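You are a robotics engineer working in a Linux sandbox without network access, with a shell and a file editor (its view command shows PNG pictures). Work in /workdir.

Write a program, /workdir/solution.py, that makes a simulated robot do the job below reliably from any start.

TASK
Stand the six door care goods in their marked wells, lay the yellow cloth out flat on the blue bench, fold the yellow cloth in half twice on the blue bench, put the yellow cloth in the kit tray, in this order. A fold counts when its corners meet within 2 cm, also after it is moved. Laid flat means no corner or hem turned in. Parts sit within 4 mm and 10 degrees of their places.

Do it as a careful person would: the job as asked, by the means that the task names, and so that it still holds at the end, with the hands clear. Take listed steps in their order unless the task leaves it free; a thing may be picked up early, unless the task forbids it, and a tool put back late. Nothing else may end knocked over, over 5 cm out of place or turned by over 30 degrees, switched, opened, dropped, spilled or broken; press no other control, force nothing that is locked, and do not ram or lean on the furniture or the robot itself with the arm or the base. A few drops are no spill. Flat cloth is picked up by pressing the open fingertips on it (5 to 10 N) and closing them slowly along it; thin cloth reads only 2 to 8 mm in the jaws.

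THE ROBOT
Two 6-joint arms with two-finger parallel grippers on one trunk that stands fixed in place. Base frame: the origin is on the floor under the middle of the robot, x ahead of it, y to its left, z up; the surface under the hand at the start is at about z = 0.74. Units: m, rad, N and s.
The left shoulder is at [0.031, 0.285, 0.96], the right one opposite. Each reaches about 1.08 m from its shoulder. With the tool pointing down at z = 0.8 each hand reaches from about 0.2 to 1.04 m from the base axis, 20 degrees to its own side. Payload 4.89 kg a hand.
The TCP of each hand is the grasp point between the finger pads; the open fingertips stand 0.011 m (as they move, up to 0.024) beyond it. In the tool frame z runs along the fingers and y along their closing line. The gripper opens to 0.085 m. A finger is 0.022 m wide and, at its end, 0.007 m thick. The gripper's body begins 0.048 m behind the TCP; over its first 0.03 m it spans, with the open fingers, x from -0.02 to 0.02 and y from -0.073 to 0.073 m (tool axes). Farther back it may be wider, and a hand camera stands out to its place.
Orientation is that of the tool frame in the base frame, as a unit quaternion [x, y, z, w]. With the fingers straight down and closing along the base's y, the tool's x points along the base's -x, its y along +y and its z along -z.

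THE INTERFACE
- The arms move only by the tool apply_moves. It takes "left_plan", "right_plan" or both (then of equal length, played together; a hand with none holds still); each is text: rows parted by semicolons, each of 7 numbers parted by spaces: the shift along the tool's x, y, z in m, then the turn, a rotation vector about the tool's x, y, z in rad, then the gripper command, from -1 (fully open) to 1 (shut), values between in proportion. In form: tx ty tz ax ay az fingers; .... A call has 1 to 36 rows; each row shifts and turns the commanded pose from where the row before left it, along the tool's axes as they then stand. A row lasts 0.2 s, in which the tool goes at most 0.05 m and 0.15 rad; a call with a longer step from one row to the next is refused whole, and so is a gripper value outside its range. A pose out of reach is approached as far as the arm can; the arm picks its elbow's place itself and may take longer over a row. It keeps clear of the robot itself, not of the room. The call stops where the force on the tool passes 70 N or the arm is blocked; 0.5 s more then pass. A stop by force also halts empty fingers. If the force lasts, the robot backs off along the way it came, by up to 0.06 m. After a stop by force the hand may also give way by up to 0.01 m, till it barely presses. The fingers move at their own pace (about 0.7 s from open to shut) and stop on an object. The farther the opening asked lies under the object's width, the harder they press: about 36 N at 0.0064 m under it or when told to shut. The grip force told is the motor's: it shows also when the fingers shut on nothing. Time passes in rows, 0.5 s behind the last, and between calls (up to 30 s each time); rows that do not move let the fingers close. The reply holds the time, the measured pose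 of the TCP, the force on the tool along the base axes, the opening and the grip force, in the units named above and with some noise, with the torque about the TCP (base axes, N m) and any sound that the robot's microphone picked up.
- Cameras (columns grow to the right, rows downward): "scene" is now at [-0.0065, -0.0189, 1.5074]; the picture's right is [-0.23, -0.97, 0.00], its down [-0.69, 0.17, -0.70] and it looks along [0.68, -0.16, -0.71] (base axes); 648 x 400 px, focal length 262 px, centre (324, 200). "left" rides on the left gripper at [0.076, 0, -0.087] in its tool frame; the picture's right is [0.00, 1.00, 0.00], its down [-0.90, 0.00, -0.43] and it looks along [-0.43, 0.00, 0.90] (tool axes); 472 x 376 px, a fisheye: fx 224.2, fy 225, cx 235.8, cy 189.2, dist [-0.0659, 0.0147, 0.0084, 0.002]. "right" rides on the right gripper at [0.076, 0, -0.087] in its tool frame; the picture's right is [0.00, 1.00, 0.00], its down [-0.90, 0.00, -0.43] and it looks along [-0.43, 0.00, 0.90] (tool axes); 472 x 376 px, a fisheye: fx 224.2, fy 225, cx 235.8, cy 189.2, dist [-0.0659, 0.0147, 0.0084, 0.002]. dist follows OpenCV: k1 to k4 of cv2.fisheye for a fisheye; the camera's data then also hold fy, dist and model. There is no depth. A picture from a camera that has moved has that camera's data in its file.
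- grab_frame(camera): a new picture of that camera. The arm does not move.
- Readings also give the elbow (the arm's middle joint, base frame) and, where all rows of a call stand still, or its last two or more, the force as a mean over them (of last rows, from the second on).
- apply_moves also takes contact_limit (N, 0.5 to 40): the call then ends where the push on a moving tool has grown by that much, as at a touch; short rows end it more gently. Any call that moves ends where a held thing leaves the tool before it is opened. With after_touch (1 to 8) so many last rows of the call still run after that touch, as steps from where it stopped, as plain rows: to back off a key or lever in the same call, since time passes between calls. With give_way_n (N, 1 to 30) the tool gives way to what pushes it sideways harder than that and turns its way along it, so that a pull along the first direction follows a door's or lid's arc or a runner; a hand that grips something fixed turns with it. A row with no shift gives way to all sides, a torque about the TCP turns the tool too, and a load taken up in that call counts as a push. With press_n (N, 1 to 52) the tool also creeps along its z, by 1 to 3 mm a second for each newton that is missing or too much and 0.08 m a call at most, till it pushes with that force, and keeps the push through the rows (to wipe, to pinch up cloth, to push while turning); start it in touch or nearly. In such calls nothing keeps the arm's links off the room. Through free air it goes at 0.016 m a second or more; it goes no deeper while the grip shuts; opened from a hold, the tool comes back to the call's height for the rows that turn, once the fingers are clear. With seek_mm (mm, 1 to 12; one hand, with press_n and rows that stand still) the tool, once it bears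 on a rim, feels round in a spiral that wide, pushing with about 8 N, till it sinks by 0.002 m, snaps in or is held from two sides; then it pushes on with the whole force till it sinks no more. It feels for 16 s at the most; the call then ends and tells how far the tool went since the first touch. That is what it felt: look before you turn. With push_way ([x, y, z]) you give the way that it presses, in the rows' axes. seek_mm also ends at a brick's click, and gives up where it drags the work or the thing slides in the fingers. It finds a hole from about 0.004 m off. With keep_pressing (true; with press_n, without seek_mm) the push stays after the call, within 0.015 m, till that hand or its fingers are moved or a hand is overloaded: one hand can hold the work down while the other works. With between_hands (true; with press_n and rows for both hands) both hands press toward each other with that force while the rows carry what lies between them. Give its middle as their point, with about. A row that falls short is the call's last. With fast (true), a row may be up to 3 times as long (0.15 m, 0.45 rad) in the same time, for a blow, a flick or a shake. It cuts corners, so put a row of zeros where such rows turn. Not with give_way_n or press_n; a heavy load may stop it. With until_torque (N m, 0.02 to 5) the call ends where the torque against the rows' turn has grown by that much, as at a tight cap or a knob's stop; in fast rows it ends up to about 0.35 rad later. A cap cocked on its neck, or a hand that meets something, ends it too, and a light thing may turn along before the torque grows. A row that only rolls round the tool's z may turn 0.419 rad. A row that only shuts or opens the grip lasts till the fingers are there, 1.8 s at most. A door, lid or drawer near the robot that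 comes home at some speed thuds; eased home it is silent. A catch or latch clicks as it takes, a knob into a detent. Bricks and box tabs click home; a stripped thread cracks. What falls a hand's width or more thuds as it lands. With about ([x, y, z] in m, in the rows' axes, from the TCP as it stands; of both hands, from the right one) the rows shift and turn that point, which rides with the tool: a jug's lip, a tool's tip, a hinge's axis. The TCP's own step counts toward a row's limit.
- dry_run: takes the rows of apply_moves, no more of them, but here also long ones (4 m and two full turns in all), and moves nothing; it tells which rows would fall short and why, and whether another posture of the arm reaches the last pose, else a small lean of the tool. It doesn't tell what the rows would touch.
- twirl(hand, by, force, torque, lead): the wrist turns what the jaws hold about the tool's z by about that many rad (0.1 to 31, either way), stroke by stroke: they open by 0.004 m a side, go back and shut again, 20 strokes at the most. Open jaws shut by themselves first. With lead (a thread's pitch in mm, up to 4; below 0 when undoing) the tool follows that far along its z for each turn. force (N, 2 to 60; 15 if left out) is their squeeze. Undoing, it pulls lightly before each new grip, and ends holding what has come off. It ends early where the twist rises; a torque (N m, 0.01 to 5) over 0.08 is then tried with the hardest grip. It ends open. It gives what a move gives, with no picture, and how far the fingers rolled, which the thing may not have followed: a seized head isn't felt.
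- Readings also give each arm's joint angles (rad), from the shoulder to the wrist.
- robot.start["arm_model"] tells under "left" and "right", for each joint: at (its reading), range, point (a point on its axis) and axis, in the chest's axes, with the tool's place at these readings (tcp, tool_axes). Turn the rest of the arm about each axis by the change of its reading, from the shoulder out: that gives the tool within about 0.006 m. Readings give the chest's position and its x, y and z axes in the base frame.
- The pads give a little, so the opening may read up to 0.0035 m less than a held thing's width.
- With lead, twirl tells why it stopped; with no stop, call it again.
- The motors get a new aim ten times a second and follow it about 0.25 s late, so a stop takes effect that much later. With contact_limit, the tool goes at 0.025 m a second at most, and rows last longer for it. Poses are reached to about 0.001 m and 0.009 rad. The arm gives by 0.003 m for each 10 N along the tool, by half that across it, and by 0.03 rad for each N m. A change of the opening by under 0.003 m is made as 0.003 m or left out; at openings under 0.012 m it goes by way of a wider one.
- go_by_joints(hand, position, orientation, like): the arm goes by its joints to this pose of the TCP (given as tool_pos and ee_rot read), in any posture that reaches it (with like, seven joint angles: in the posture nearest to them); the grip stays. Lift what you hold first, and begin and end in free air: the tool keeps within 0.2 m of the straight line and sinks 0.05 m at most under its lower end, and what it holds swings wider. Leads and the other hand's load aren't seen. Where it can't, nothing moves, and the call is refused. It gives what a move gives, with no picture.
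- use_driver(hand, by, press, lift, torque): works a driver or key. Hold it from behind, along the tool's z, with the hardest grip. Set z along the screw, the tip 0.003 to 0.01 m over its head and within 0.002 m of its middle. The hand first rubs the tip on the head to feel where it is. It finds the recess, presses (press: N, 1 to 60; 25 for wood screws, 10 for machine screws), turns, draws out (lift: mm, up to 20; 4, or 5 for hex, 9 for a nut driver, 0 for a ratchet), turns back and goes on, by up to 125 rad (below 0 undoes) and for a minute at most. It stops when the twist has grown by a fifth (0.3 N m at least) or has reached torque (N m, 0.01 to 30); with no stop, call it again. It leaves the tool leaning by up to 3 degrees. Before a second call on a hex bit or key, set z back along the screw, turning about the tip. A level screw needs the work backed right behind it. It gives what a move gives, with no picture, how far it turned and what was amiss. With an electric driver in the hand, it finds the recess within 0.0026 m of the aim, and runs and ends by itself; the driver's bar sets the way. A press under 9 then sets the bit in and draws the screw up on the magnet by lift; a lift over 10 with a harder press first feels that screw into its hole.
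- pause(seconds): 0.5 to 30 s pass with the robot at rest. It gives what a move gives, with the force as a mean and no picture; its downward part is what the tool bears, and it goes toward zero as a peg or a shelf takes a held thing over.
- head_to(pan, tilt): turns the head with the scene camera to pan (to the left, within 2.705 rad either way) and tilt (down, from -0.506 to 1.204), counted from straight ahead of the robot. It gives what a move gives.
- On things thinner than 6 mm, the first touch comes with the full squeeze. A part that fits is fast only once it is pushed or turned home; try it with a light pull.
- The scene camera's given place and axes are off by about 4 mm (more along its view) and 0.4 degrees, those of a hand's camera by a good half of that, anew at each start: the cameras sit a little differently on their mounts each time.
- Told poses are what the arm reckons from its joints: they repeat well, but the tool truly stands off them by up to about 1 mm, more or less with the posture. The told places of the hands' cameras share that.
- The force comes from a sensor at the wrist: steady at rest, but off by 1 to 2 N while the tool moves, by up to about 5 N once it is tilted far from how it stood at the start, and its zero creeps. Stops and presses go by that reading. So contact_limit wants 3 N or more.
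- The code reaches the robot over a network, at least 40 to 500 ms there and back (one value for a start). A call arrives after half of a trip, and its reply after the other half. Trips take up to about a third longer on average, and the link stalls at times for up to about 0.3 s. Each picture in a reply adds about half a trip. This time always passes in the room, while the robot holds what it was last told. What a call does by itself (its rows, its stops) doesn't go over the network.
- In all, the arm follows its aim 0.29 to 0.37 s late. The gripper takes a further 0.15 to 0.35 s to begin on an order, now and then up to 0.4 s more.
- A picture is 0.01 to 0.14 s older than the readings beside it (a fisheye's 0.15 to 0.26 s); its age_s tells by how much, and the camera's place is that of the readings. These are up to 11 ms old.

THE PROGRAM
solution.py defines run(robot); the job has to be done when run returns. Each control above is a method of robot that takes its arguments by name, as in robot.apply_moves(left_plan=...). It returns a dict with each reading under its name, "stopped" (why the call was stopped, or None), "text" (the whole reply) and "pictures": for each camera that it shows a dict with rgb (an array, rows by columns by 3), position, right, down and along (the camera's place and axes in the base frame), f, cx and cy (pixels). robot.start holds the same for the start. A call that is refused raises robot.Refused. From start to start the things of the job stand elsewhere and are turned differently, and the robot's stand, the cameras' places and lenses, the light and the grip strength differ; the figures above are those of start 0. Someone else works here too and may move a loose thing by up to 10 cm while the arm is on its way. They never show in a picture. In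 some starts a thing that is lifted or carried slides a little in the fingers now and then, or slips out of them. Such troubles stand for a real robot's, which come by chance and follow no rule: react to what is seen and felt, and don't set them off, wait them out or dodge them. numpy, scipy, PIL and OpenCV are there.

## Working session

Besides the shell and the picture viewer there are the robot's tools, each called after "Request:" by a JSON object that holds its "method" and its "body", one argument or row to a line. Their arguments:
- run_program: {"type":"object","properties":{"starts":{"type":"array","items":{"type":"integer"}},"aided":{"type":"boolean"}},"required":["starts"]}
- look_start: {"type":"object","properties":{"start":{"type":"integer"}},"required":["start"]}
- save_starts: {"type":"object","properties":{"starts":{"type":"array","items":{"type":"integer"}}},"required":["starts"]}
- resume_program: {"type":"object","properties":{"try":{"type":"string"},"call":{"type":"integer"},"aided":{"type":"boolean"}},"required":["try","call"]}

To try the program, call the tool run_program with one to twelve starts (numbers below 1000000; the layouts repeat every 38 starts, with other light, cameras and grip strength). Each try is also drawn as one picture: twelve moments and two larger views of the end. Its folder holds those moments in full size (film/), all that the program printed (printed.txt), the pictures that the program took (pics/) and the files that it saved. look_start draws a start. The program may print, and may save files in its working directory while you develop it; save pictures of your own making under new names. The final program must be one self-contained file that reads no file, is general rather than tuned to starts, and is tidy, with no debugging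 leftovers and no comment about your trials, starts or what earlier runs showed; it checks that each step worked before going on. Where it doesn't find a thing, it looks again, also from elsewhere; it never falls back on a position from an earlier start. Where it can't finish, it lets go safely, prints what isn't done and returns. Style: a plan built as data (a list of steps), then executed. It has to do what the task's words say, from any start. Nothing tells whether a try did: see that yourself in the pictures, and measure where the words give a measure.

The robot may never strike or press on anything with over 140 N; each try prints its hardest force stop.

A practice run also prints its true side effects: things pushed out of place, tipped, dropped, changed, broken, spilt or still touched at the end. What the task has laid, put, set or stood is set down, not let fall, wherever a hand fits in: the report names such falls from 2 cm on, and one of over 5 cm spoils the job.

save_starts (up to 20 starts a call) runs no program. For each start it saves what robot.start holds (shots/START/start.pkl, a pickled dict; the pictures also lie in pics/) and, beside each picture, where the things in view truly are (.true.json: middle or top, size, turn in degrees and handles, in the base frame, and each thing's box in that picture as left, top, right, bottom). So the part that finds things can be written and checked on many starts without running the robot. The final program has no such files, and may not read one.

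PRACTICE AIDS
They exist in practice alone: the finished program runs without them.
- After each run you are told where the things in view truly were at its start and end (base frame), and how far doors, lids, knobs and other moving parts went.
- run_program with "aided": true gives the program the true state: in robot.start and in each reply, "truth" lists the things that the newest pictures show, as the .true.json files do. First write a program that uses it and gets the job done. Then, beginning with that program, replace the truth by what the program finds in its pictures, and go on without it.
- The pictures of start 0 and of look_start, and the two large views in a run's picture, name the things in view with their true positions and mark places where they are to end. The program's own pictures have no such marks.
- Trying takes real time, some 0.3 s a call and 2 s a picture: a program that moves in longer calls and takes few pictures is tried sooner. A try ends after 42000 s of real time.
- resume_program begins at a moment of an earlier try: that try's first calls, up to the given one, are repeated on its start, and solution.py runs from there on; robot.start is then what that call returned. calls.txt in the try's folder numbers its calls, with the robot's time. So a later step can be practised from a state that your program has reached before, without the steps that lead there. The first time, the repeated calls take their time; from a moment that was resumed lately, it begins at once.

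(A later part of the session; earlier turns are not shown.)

View /workdir/pics/m.png

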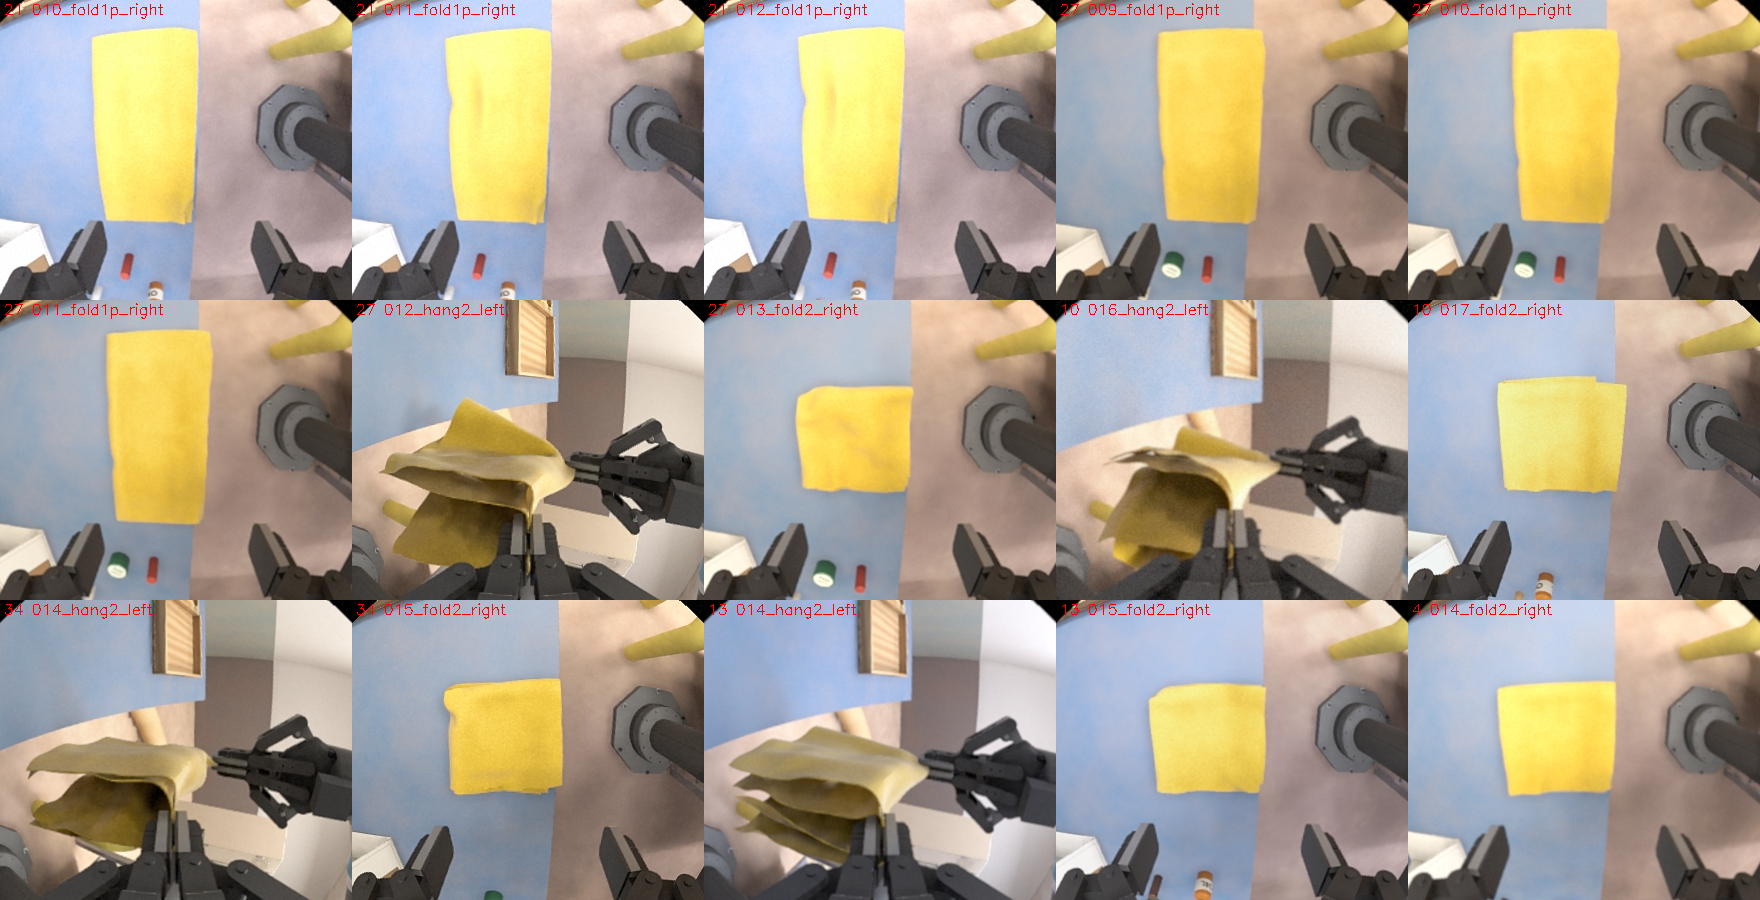

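```bash
cd /workdir; for s in 4 13 27 34 10; do echo "#### $s"; grep -E "^CLOTH (fold1p|hang2|fold2|fold2p|end) " runs/017_start$s/log.txt | awk '{t=$2; last[t]=$0; if(!(t in seen)){seen[t]=1; order[++n]=t}} END{for(i=1;i<=n;i++) print last[order[i]]}' | cut -c7-140; done; for s in 13 34; do sed -n '/== fold2p/,$p' runs/017_start$s/log.txt | grep "^  t=" | tail -12 | head -7| cut -c1-170; done; echo; tail -12 runs/017_start31/log.txt | cut -c1-180; grep -B8 TROUBLE runs/017_start13/log.txt | cut -c1-180
```

```text
#### 4
fold1p [[0.582, 0.054, 0.727], [0.581, -0.239, 0.739], [0.578, -0.24, 0.739], [0.58, 0.055, 0.741]] 0.75 0.51
hang2 [[0.561, -0.01, 0.776], [0.549, 0.008, 0.806], [0.524, 0.018, 0.825], [0.571, -0.012, 0.774]] 0.921 0.1
fold2 [[0.596, -0.008, 0.742], [0.592, -0.012, 0.741], [0.589, -0.013, 0.741], [0.597, -0.009, 0.741]] 0.758 0.26
fold2p [[0.587, -0.009, 0.742], [0.584, -0.012, 0.741], [0.581, -0.013, 0.741], [0.589, -0.009, 0.741]] 0.759 0.26
end [[0.7, -0.254, 0.749], [0.697, -0.257, 0.749], [0.698, -0.258, 0.75], [0.701, -0.255, 0.748]] 0.765 0.25
#### 13
fold1p [[0.577, 0.065, 0.729], [0.576, -0.23, 0.732], [0.568, -0.224, 0.741], [0.574, 0.064, 0.734]] 0.752 0.49
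hang2 [[0.556, -0.015, 0.776], [0.56, 0.0, 0.807], [0.538, 0.011, 0.81], [0.578, -0.012, 0.784]] 0.923 0.12
fold2 [[0.586, -0.019, 0.741], [0.59, -0.01, 0.745], [0.592, -0.008, 0.746], [0.603, -0.007, 0.741]] 0.761 0.25
fold2p [[0.576, -0.018, 0.74], [0.581, -0.009, 0.745], [0.583, -0.007, 0.745], [0.594, -0.006, 0.741]] 0.763 0.26
end [[0.685, -0.27, 0.747], [0.692, -0.259, 0.751], [0.701, -0.256, 0.75], [0.783, -0.391, 0.747]] 0.781 0.26
#### 27
fold1p [[0.578, 0.059, 0.735], [0.575, -0.235, 0.737], [0.573, -0.233, 0.731], [0.575, 0.059, 0.731]] 0.751 0.5
hang2 [[0.572, -0.015, 0.789], [0.525, 0.013, 0.822], [0.524, 0.017, 0.824], [0.569, -0.016, 0.774]] 0.923 0.13
fold2 [[0.607, -0.01, 0.741], [0.59, -0.015, 0.741], [0.594, -0.007, 0.741], [0.587, -0.029, 0.74]] 0.77 0.25
fold2p [[0.588, -0.013, 0.741], [0.571, -0.019, 0.737], [0.574, -0.011, 0.738], [0.57, -0.034, 0.735]] 0.77 0.24
end [[0.694, -0.26, 0.747], [0.678, -0.267, 0.747], [0.68, -0.26, 0.747], [0.677, -0.279, 0.747]] 0.774 0.25
#### 34
fold1p [[0.58, 0.064, 0.736], [0.581, -0.23, 0.74], [0.576, -0.234, 0.74], [0.58, 0.061, 0.738]] 0.75 0.52
hang2 [[0.563, -0.012, 0.78], [0.542, 0.006, 0.806], [0.536, 0.01, 0.803], [0.572, -0.01, 0.785]] 0.919 0.1
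fold2 [[0.601, -0.01, 0.747], [0.589, -0.017, 0.74], [0.581, -0.019, 0.74], [0.61, -0.006, 0.743]] 0.764 0.27
fold2p [[0.589, -0.006, 0.746], [0.578, -0.013, 0.738], [0.57, -0.015, 0.738], [0.599, -0.002, 0.743]] 0.763 0.27
end [[0.701, -0.253, 0.752], [0.692, -0.256, 0.748], [0.687, -0.257, 0.749], [0.784, -0.372, 0.747]] 0.767 0.25
#### 10
fold1p [[0.598, 0.054, 0.741], [0.573, -0.188, 0.742], [0.578, -0.185, 0.74], [0.597, 0.053, 0.741]] 0.753 0.45
hang2 [[0.576, -0.027, 0.795], [0.514, 0.017, 0.831], [0.518, 0.016, 0.809], [0.572, -0.021, 0.79]] 0.922 0.12
fold2 [[0.625, -0.015, 0.741], [0.593, -0.007, 0.747], [0.585, -0.003, 0.74], [0.62, -0.013, 0.741]] 0.762 0.29
fold2p [[0.621, -0.016, 0.741], [0.588, -0.008, 0.745], [0.58, -0.004, 0.737], [0.615, -0.013, 0.741]] 0.762 0.29
end [[0.718, -0.235, 0.747], [0.701, -0.253, 0.749], [0.691, -0.251, 0.747], [0.717, -0.234, 0.749]] 0.765 0.27
  t=313.5 l [ 0.5325 -0.0195  0.7479] e0.6 w=0.0499 g=0.0 F=[1.1, 0.2, 1.6] r [ 0.5313 -0.1412  0.7478] e0.9 w=0.0499 g=0.1 F=[1.9, 2.0, 2.1]   (5s)
  t=315.1 l [ 0.5778 -0.0197  0.7459] e0.8 w=0.0499 g=0.1 F=[0.6, -0.1, 1.2] r [ 0.579  -0.1408  0.7468] e1.2 w=0.0499 g=0.0 F=[1.9, 1.6, 1.9]   (4s)
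  t=316.4 l [ 0.5785 -0.0187  0.768 ] e0.5 w=0.0499 g=0.0 F=[0.4, 0.3, 0.3] r [ 0.5774 -0.1408  0.7677] e0.8 w=0.0499 g=0.1 F=[1.8, 1.9, 1.7]   (6s)
  t=318.6 l [ 0.5661 -0.0181  0.7547] e2.2 w=0.0029 g=21.2 F=[1.6, -0.3, 5.1] r [ 0.5659 -0.142   0.7531] e0.7 w=0.0032 g=20.7 F=[3.0, 2.1, 4.8]   (25s)
  t=319.8 l [ 0.558  -0.0178  0.7778] e1.9 w=0.0026 g=20.2 F=[0.6, -1.1, 0.8] r [ 0.5582 -0.1412  0.7793] e0.7 w=0.0032 g=20.8 F=[2.5, 1.8, 1.8]   (15s)
  t=322.3 l [ 0.6678 -0.0141  0.9584] e0.4 w=0.0026 g=20.6 F=[0.7, -0.4, 0.6] r [ 0.6672 -0.1383  0.9599] e1.1 w=0.0032 g=20.7 F=[1.2, 1.1, 1.2]   (33s)
  t=325.7 l [ 0.829  -0.2642  0.9382] e0.5 w=0.0026 g=21.1 F=[0.6, 0.9, 0.6] r [ 0.8282 -0.3873  0.9382] e1.6 w=0.0032 g=20.8 F=[0.3, 1.2, 1.7]   (33s)
  t=316.7 l [ 0.5322 -0.0243  0.7485] e0.6 w=0.0500 g=0.1 F=[0.2, 0.2, 1.3] r [ 0.5337 -0.1478  0.7478] e1.6 w=0.0500 g=0.0 F=[2.0, 0.8, -0.1]   (5s)
  t=318.4 l [ 0.5785 -0.0233  0.7458] e0.8 w=0.0500 g=0.0 F=[0.1, 1.2, 1.5] r [ 0.578  -0.1484  0.7461] e0.5 w=0.0500 g=0.0 F=[1.4, 1.9, -0.2]   (3s)
  t=319.9 l [ 0.5776 -0.0243  0.7676] e0.7 w=0.0500 g=0.1 F=[0.2, 1.0, 0.9] r [ 0.5778 -0.1482  0.7683] e0.5 w=0.0500 g=0.0 F=[2.0, 1.6, -1.0]   (6s)
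  t=322.3 l [ 0.5661 -0.0234  0.7551] e2.6 w=0.0023 g=23.7 F=[2.3, 0.5, 6.3] r [ 0.5659 -0.1486  0.7532] e0.7 w=0.0027 g=23.3 F=[1.6, 2.1, 2.7]   (22s)
  t=323.7 l [ 0.5585 -0.023   0.7777] e1.9 w=0.0023 g=24.2 F=[0.3, 0.9, 0.8] r [ 0.558  -0.1482  0.7788] e1.1 w=0.0027 g=24.1 F=[1.8, 1.8, -0.1]   (15s)
  t=326.4 l [ 0.667  -0.0194  0.9591] e0.9 w=0.0023 g=24.0 F=[0.0, 0.3, 0.1] r [ 0.6661 -0.1449  0.9606] e1.0 w=0.0027 g=23.6 F=[0.6, 0.9, -0.7]   (34s)
  t=329.9 l [ 0.8288 -0.2628  0.9369] e1.6 w=0.0023 g=24.2 F=[-0.4, 0.8, 0.8] r [ 0.8279 -0.3879  0.9387] e1.4 w=0.0027 g=23.9 F=[0.1, 0.2, -1.0]   (41s)

  t=59.4 l [0.6003 0.179  0.9612] e1.6 w=0.0497 g=0.1 F=[-0.2, -0.5, -0.1] r [ 0.6194 -0.0711  1.0101] e1.3 w=0.0848 g=0.1 F=[0.1, 0.0, -0.1]   (8s)
OUTLINE area 0.594 len [0.177  0.3141 0.2307 0.214 ] blunt [0.0043 0.0013 0.0807 0.0013] waves [0.0176 0.0051 0.0595 0.005 ] corners [[0.579, 0.043], [0.755, 0.031], [0.786, -0.282
  t=61.7 l [0.5513 0.0253 0.8877] e0.9 w=0.0497 g=0.1 F=[-0.2, 1.2, 1.3] r [ 0.5513 -0.1576  0.888 ] e1.2 w=0.0507 g=0.0 F=[0.3, 0.0, 0.5]   (5s)
  t=64.0 l [0.532  0.0247 0.748 ] e0.4 w=0.0497 g=0.0 F=[-0.8, 2.7, 2.0] r [ 0.5311 -0.1569  0.7484] e0.7 w=0.0507 g=0.1 F=[1.0, 0.4, 1.1]   (6s)
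  t=65.5 l [0.5773 0.0243 0.7463] e0.9 w=0.0497 g=0.0 F=[-1.2, 2.5, 1.9] r [ 0.5778 -0.1575  0.7461] e0.5 w=0.0507 g=0.1 F=[0.4, 0.4, 0.9]   (8s)
  t=66.8 l [0.5787 0.0252 0.7681] e0.9 w=0.0497 g=0.0 F=[-0.5, 2.5, 1.1] r [ 0.5777 -0.1575  0.768 ] e0.5 w=0.0507 g=0.1 F=[1.0, 0.2, 0.8]   (11s)
  t=68.9 l [0.5643 0.025  0.7525] e0.8 w=0.0016 g=37.5 F=[-0.5, 2.8, 3.3] r [ 0.5654 -0.1564  0.7534] e0.9 w=0.0000 g=29.0 F=[1.4, 0.3, 1.3]   (19s)
TROUBLE a hand has no cloth
  t=70.0 l [0.5594 0.025  0.7929] e0.4 w=0.0016 g=37.9 F=[-0.1, 2.3, 1.4] r [ 0.5605 -0.1559  0.7931] e0.6 w=0.0000 g=29.2 F=[1.2, 0.2, 0.2]   (11s)
  t=76.0 l [0.8665 0.0076 0.7925] e0.2 w=0.0016 g=37.7 F=[-0.3, 0.2, -0.2] r [ 0.8658 -0.1889  0.793 ] e1.6 w=0.0000 g=29.5 F=[-0.2, 0.3, 0.3]   (62s)
FAILED a hand has no cloth
== gfail
  t=112.2 l [0.6014 0.1801 0.9604] e1.5 w=0.0506 g=0.0 F=[0.4, 0.0, 0.2] r [ 0.6204 -0.0701  1.0098] e0.5 w=0.0851 g=0.2 F=[-0.5, -0.2, -0.2]   (5s)
OUTLINE area 0.861 len [0.2524 0.2903 0.2519 0.2871] blunt [0.0119 0.0004 0.0021 0.0002] waves [0.0013 0.0036 0.0012 0.006 ] corners [[0.574, 0.056], [0.827, 0.059], [0.836, -0.231
  t=114.6 l [0.5497 0.0368 0.8865] e1.3 w=0.0506 g=0.1 F=[0.0, 0.5, 0.6] r [ 0.5504 -0.2173  0.8873] e0.4 w=0.0499 g=0.0 F=[0.6, 1.3, 1.6]   (5s)
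  t=116.9 l [0.5326 0.0371 0.7485] e0.9 w=0.0506 g=0.1 F=[0.2, -0.3, 1.1] r [ 0.5323 -0.2166  0.7485] e0.7 w=0.0499 g=0.1 F=[1.9, 2.1, 3.2]   (5s)
  t=118.5 l [0.5774 0.0371 0.7462] e0.4 w=0.0506 g=0.1 F=[-0.4, 0.2, 0.5] r [ 0.5781 -0.217   0.7465] e0.5 w=0.0499 g=0.1 F=[1.5, 2.2, 2.4]   (6s)
  t=119.8 l [0.5782 0.0368 0.7681] e0.5 w=0.0506 g=0.1 F=[-0.2, 0.0, 0.6] r [ 0.5771 -0.2167  0.7677] e0.9 w=0.0499 g=0.1 F=[1.8, 2.5, 2.4]   (7s)
  t=122.0 l [0.5652 0.0376 0.7524] e0.7 w=0.0016 g=20.8 F=[0.2, -0.1, 1.1] r [ 0.5659 -0.217   0.7525] e0.9 w=0.0102 g=20.6 F=[2.1, 2.5, 2.6]   (19s)
  t=123.0 r [ 0.5659 -0.217   0.7525] e0.0 w=0.0102 g=19.9 F=[2.2, 2.3, 2.7]  {'stopped': 'stopped in row 2 (right hand): the held thing left the tool; the commanded pose is now th
TROUBLE stopped in row 2 (right hand): the held thing left the tool; the commanded pose is now the measured one
```

```bash
cd /workdir; ls; wc -l src/* dev/*
```

```text
dev
pics
runs
shots
solution.py
src
start0
summ.py
   69 src/a_view.py
   89 src/b_rig.py
  343 src/d_cloth.py
  104 dev/core0.py
   12 dev/crop.py
  261 dev/d_cloth_014.py
   57 dev/debug.py
   35 dev/exp1.py
   40 dev/exp10.py
   16 dev/exp11.py
   16 dev/exp12.py
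   42 dev/exp13.py
   52 dev/exp2.py
  101 dev/exp3.py
   32 dev/exp4.py
   41 dev/exp5.py
   29 dev/exp6.py
   21 dev/exp7.py
   24 dev/exp8.py
   12 dev/exp9.py
   34 dev/fake.py
    1 dev/keys.py
   29 dev/kin.py
   68 dev/lib1.py
   18 dev/mont.py
   16 dev/rep.py
   20 dev/strip.py
   15 dev/t_col.py
    8 dev/t_edge.py
   24 dev/t_heap.py
   10 dev/t_out.py
   21 dev/vis.py
 1660 total
```

```bash
cd /workdir; cat src/a_view.py src/b_rig.py
```

```text
"""Packs the door care kit: six goods into their wells, then the cloth, spread, folded twice and laid in the tray."""
import cv2
import numpy as np
from scipy import ndimage, optimize
from scipy.spatial.transform import Rotation as Rot

HANDS = ("left", "right")
SIDE = {"left": 1, "right": -1}
X, Y, Z = np.eye(3)
OPEN = 0.085
BENCH = 0.74
BENCH_COLOUR = np.array([115.0, 135.0, 170.0])


class Trouble(Exception):
    """A step did not do what it should."""


def unit(v):
    return np.asarray(v, float) / np.linalg.norm(v)


def at(xy, z=0.0):
    return np.array([xy[0], xy[1], z], float)


def across(v):
    """The level direction a quarter turn to the left of v."""
    return np.array([-v[1], v[0]])


def heading(angle):
    return np.array([np.cos(angle), np.sin(angle)])


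class View:
    """A picture with its camera's geometry, its colours balanced on the blue bench."""

    def __init__(self, pic):
        self.rgb = np.ascontiguousarray(pic["rgb"][..., :3]).astype(np.float32)
        self.origin = np.array(pic["position"], float)
        self.axes = np.array([pic["right"], pic["down"], pic["along"]], float)
        self.focal = np.array([pic["f"], pic.get("fy", pic["f"])], float)
        self.centre = np.array([pic["cx"], pic["cy"]], float)
        self.dist = None if pic.get("dist") is None else np.array(pic["dist"], float)
        bench = self.sample(grid(0.62, 1.06, -0.62, 0.46, BENCH, 0.005)).reshape(-1, 3)
        bench = bench[(bench[:, 2] > 1.08 * bench[:, 0]) & (bench[:, 2] > 60)]
        if len(bench) > 50:
            self.rgb *= np.float32(BENCH_COLOUR / np.median(bench, 0))

    def pixels(self, points):
        q = (np.asarray(points, float) - self.origin) @ self.axes.T
        if self.dist is None:
            return self.centre + self.focal * q[..., :2] / np.maximum(q[..., 2:], 1e-6)
        r = np.linalg.norm(q[..., :2], axis=-1, keepdims=True) + 1e-12
        angle = np.arctan2(r, q[..., 2:])
        return self.centre + self.focal * q[..., :2] / r * angle * np.polyval([*self.dist[::-1], 1], angle ** 2)

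    def sample(self, points, image=None):
        """The picture's colours at an array of points (two or more leading axes)."""
        uv = self.pixels(points).astype(np.float32)
        flat = uv.reshape(len(uv), -1, 2)
        found = cv2.remap(self.rgb if image is None else image, flat[..., 0], flat[..., 1], cv2.INTER_LINEAR)
        return found.reshape(uv.shape[:-1] + found.shape[2:])


def grid(x0, x1, y0, y1, z, step):
    gx, gy = np.meshgrid(np.arange(x0, x1, step), np.arange(y0, y1, step), indexing="ij")
    return np.stack([gx, gy, np.full_like(gx, z)], -1)


def upright(yaw=0.0):
    """Fingers straight down; at yaw 0 they close along y and the camera is on the robot's side."""
    return Rot.from_euler("z", yaw).as_matrix() @ np.diag([-1.0, 1.0, -1.0])


def tip_reach(gap):
    """How far the fingertips stand beyond the TCP at this opening."""
    return 0.011 + 0.013 * (1 - (gap / OPEN) ** 2.2)


def spare_reach(hand, p, R):
    """How much farther the arm could stretch in this pose."""
    wrist = np.asarray(p, float) - 0.242 * R[:, 2] - [0.06, 0.42 * SIDE[hand], 0.96]
    pan = np.arctan2(wrist[1], wrist[0]) + SIDE[hand] * np.arcsin(min(1.0, 0.134 / np.hypot(*wrist[:2])))
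    normal = at(across(heading(pan)))
    wrist = wrist - 0.1 * unit(np.cross(R[:, 2], normal))
    return 0.8165 - np.linalg.norm(wrist - normal * (wrist @ normal))


class Rig:
    """Moves the hands through poses given in the base frame."""

    def __init__(self, robot):
        self.robot = robot
        self.now = robot.start
        self.aim = {h: self.pose(h) for h in HANDS}
        self.gap = {h: OPEN for h in HANDS}

    def pose(self, hand):
        return np.array(self.now[hand + "_tool_pos"], float), Rot.from_quat(self.now[hand + "_ee_rot"]).as_matrix()

    def width(self, hand):
        return self.now[hand + "_grip_width"]

    def look(self, camera):
        return View(self.robot.grab_frame(camera=camera)["pictures"][camera])

    def move(self, ways, speed=0.22, rows=1, **options):
        """ways: for each hand its stations (position, orientation, opening); None keeps a value."""
        last = {h: (*self.aim[h], self.gap[h]) for h in ways}
        tracks = {h: [] for h in ways}
        for leg in zip(*ways.values()):
            goals = {h: [old if new is None else new for old, new in zip(last[h], (*station, None, None, None))]
                     for h, station in zip(ways, leg)}
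            turns = {h: Rot.from_matrix(last[h][1].T @ goals[h][1]).as_rotvec() for h in ways}
            count = int(np.ceil(max([rows] + [np.linalg.norm(turns[h]) / 0.14 for h in ways]
                                    + [np.linalg.norm(goals[h][0] - last[h][0]) / (0.2 * speed) for h in ways]) - 1e-6))
            for h in ways:
                (p0, R0, g0), (p1, R1, g1) = last[h], goals[h]
                tracks[h] += [(p0 + (p1 - p0) * s, R0 @ Rot.from_rotvec(turns[h] * s).as_matrix(), g0 + (g1 - g0) * s)
                              for s in np.arange(1, count + 1) / count]
                last[h] = (np.array(p1, float), R1, g1)
        total = len(next(iter(tracks.values())))
        for first in range(0, total, 35):
            part = {h: track[first:first + 35] for h, track in tracks.items()}
            if not self.play({h: track + track[-1:] * (not options) for h, track in part.items()}, options):
                return False
        return True

    def play(self, tracks, options):
        """Runs one call. False where it ended at a touch that was asked for; any other stop is trouble."""
        plans = {}
        for h, track in tracks.items():
            (p0, R0), rows = self.aim[h], []
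            for p, R, gap in track:
                row = [*(R0.T @ (p - p0)), *Rot.from_matrix(R0.T @ R).as_rotvec(), np.clip(1 - 2 * gap / OPEN, -1, 1)]
                rows.append(" ".join(f"{v:.6f}" for v in row))
                p0, R0 = p, R
            plans[h + "_plan"] = ";".join(rows)
        try:
            self.now = self.robot.apply_moves(**plans, **options)
        except self.robot.Refused as refusal:
            raise Trouble(f"a move was refused: {refusal}")
        for h, track in tracks.items():
            self.aim[h], self.gap[h] = self.pose(h), track[-1][2]
        stopped, off = self.now["stopped"], max(np.linalg.norm(self.aim[h][0] - tracks[h][-1][0]) for h in tracks)
        if stopped and "contact_limit" in options:
            return False
        if stopped or (off > 0.015 and "press_n" not in options):
            raise Trouble(stopped or "a hand fell short of its aim")
        return True

    def hold_still(self, hands, rows, gap=None, **options):
        self.move({h: [(None, None, gap)] for h in hands}, rows=rows, **options)

    def set_gap(self, hands, gap):
        self.move({h: [(None, None, gap), ()] for h in hands})
```

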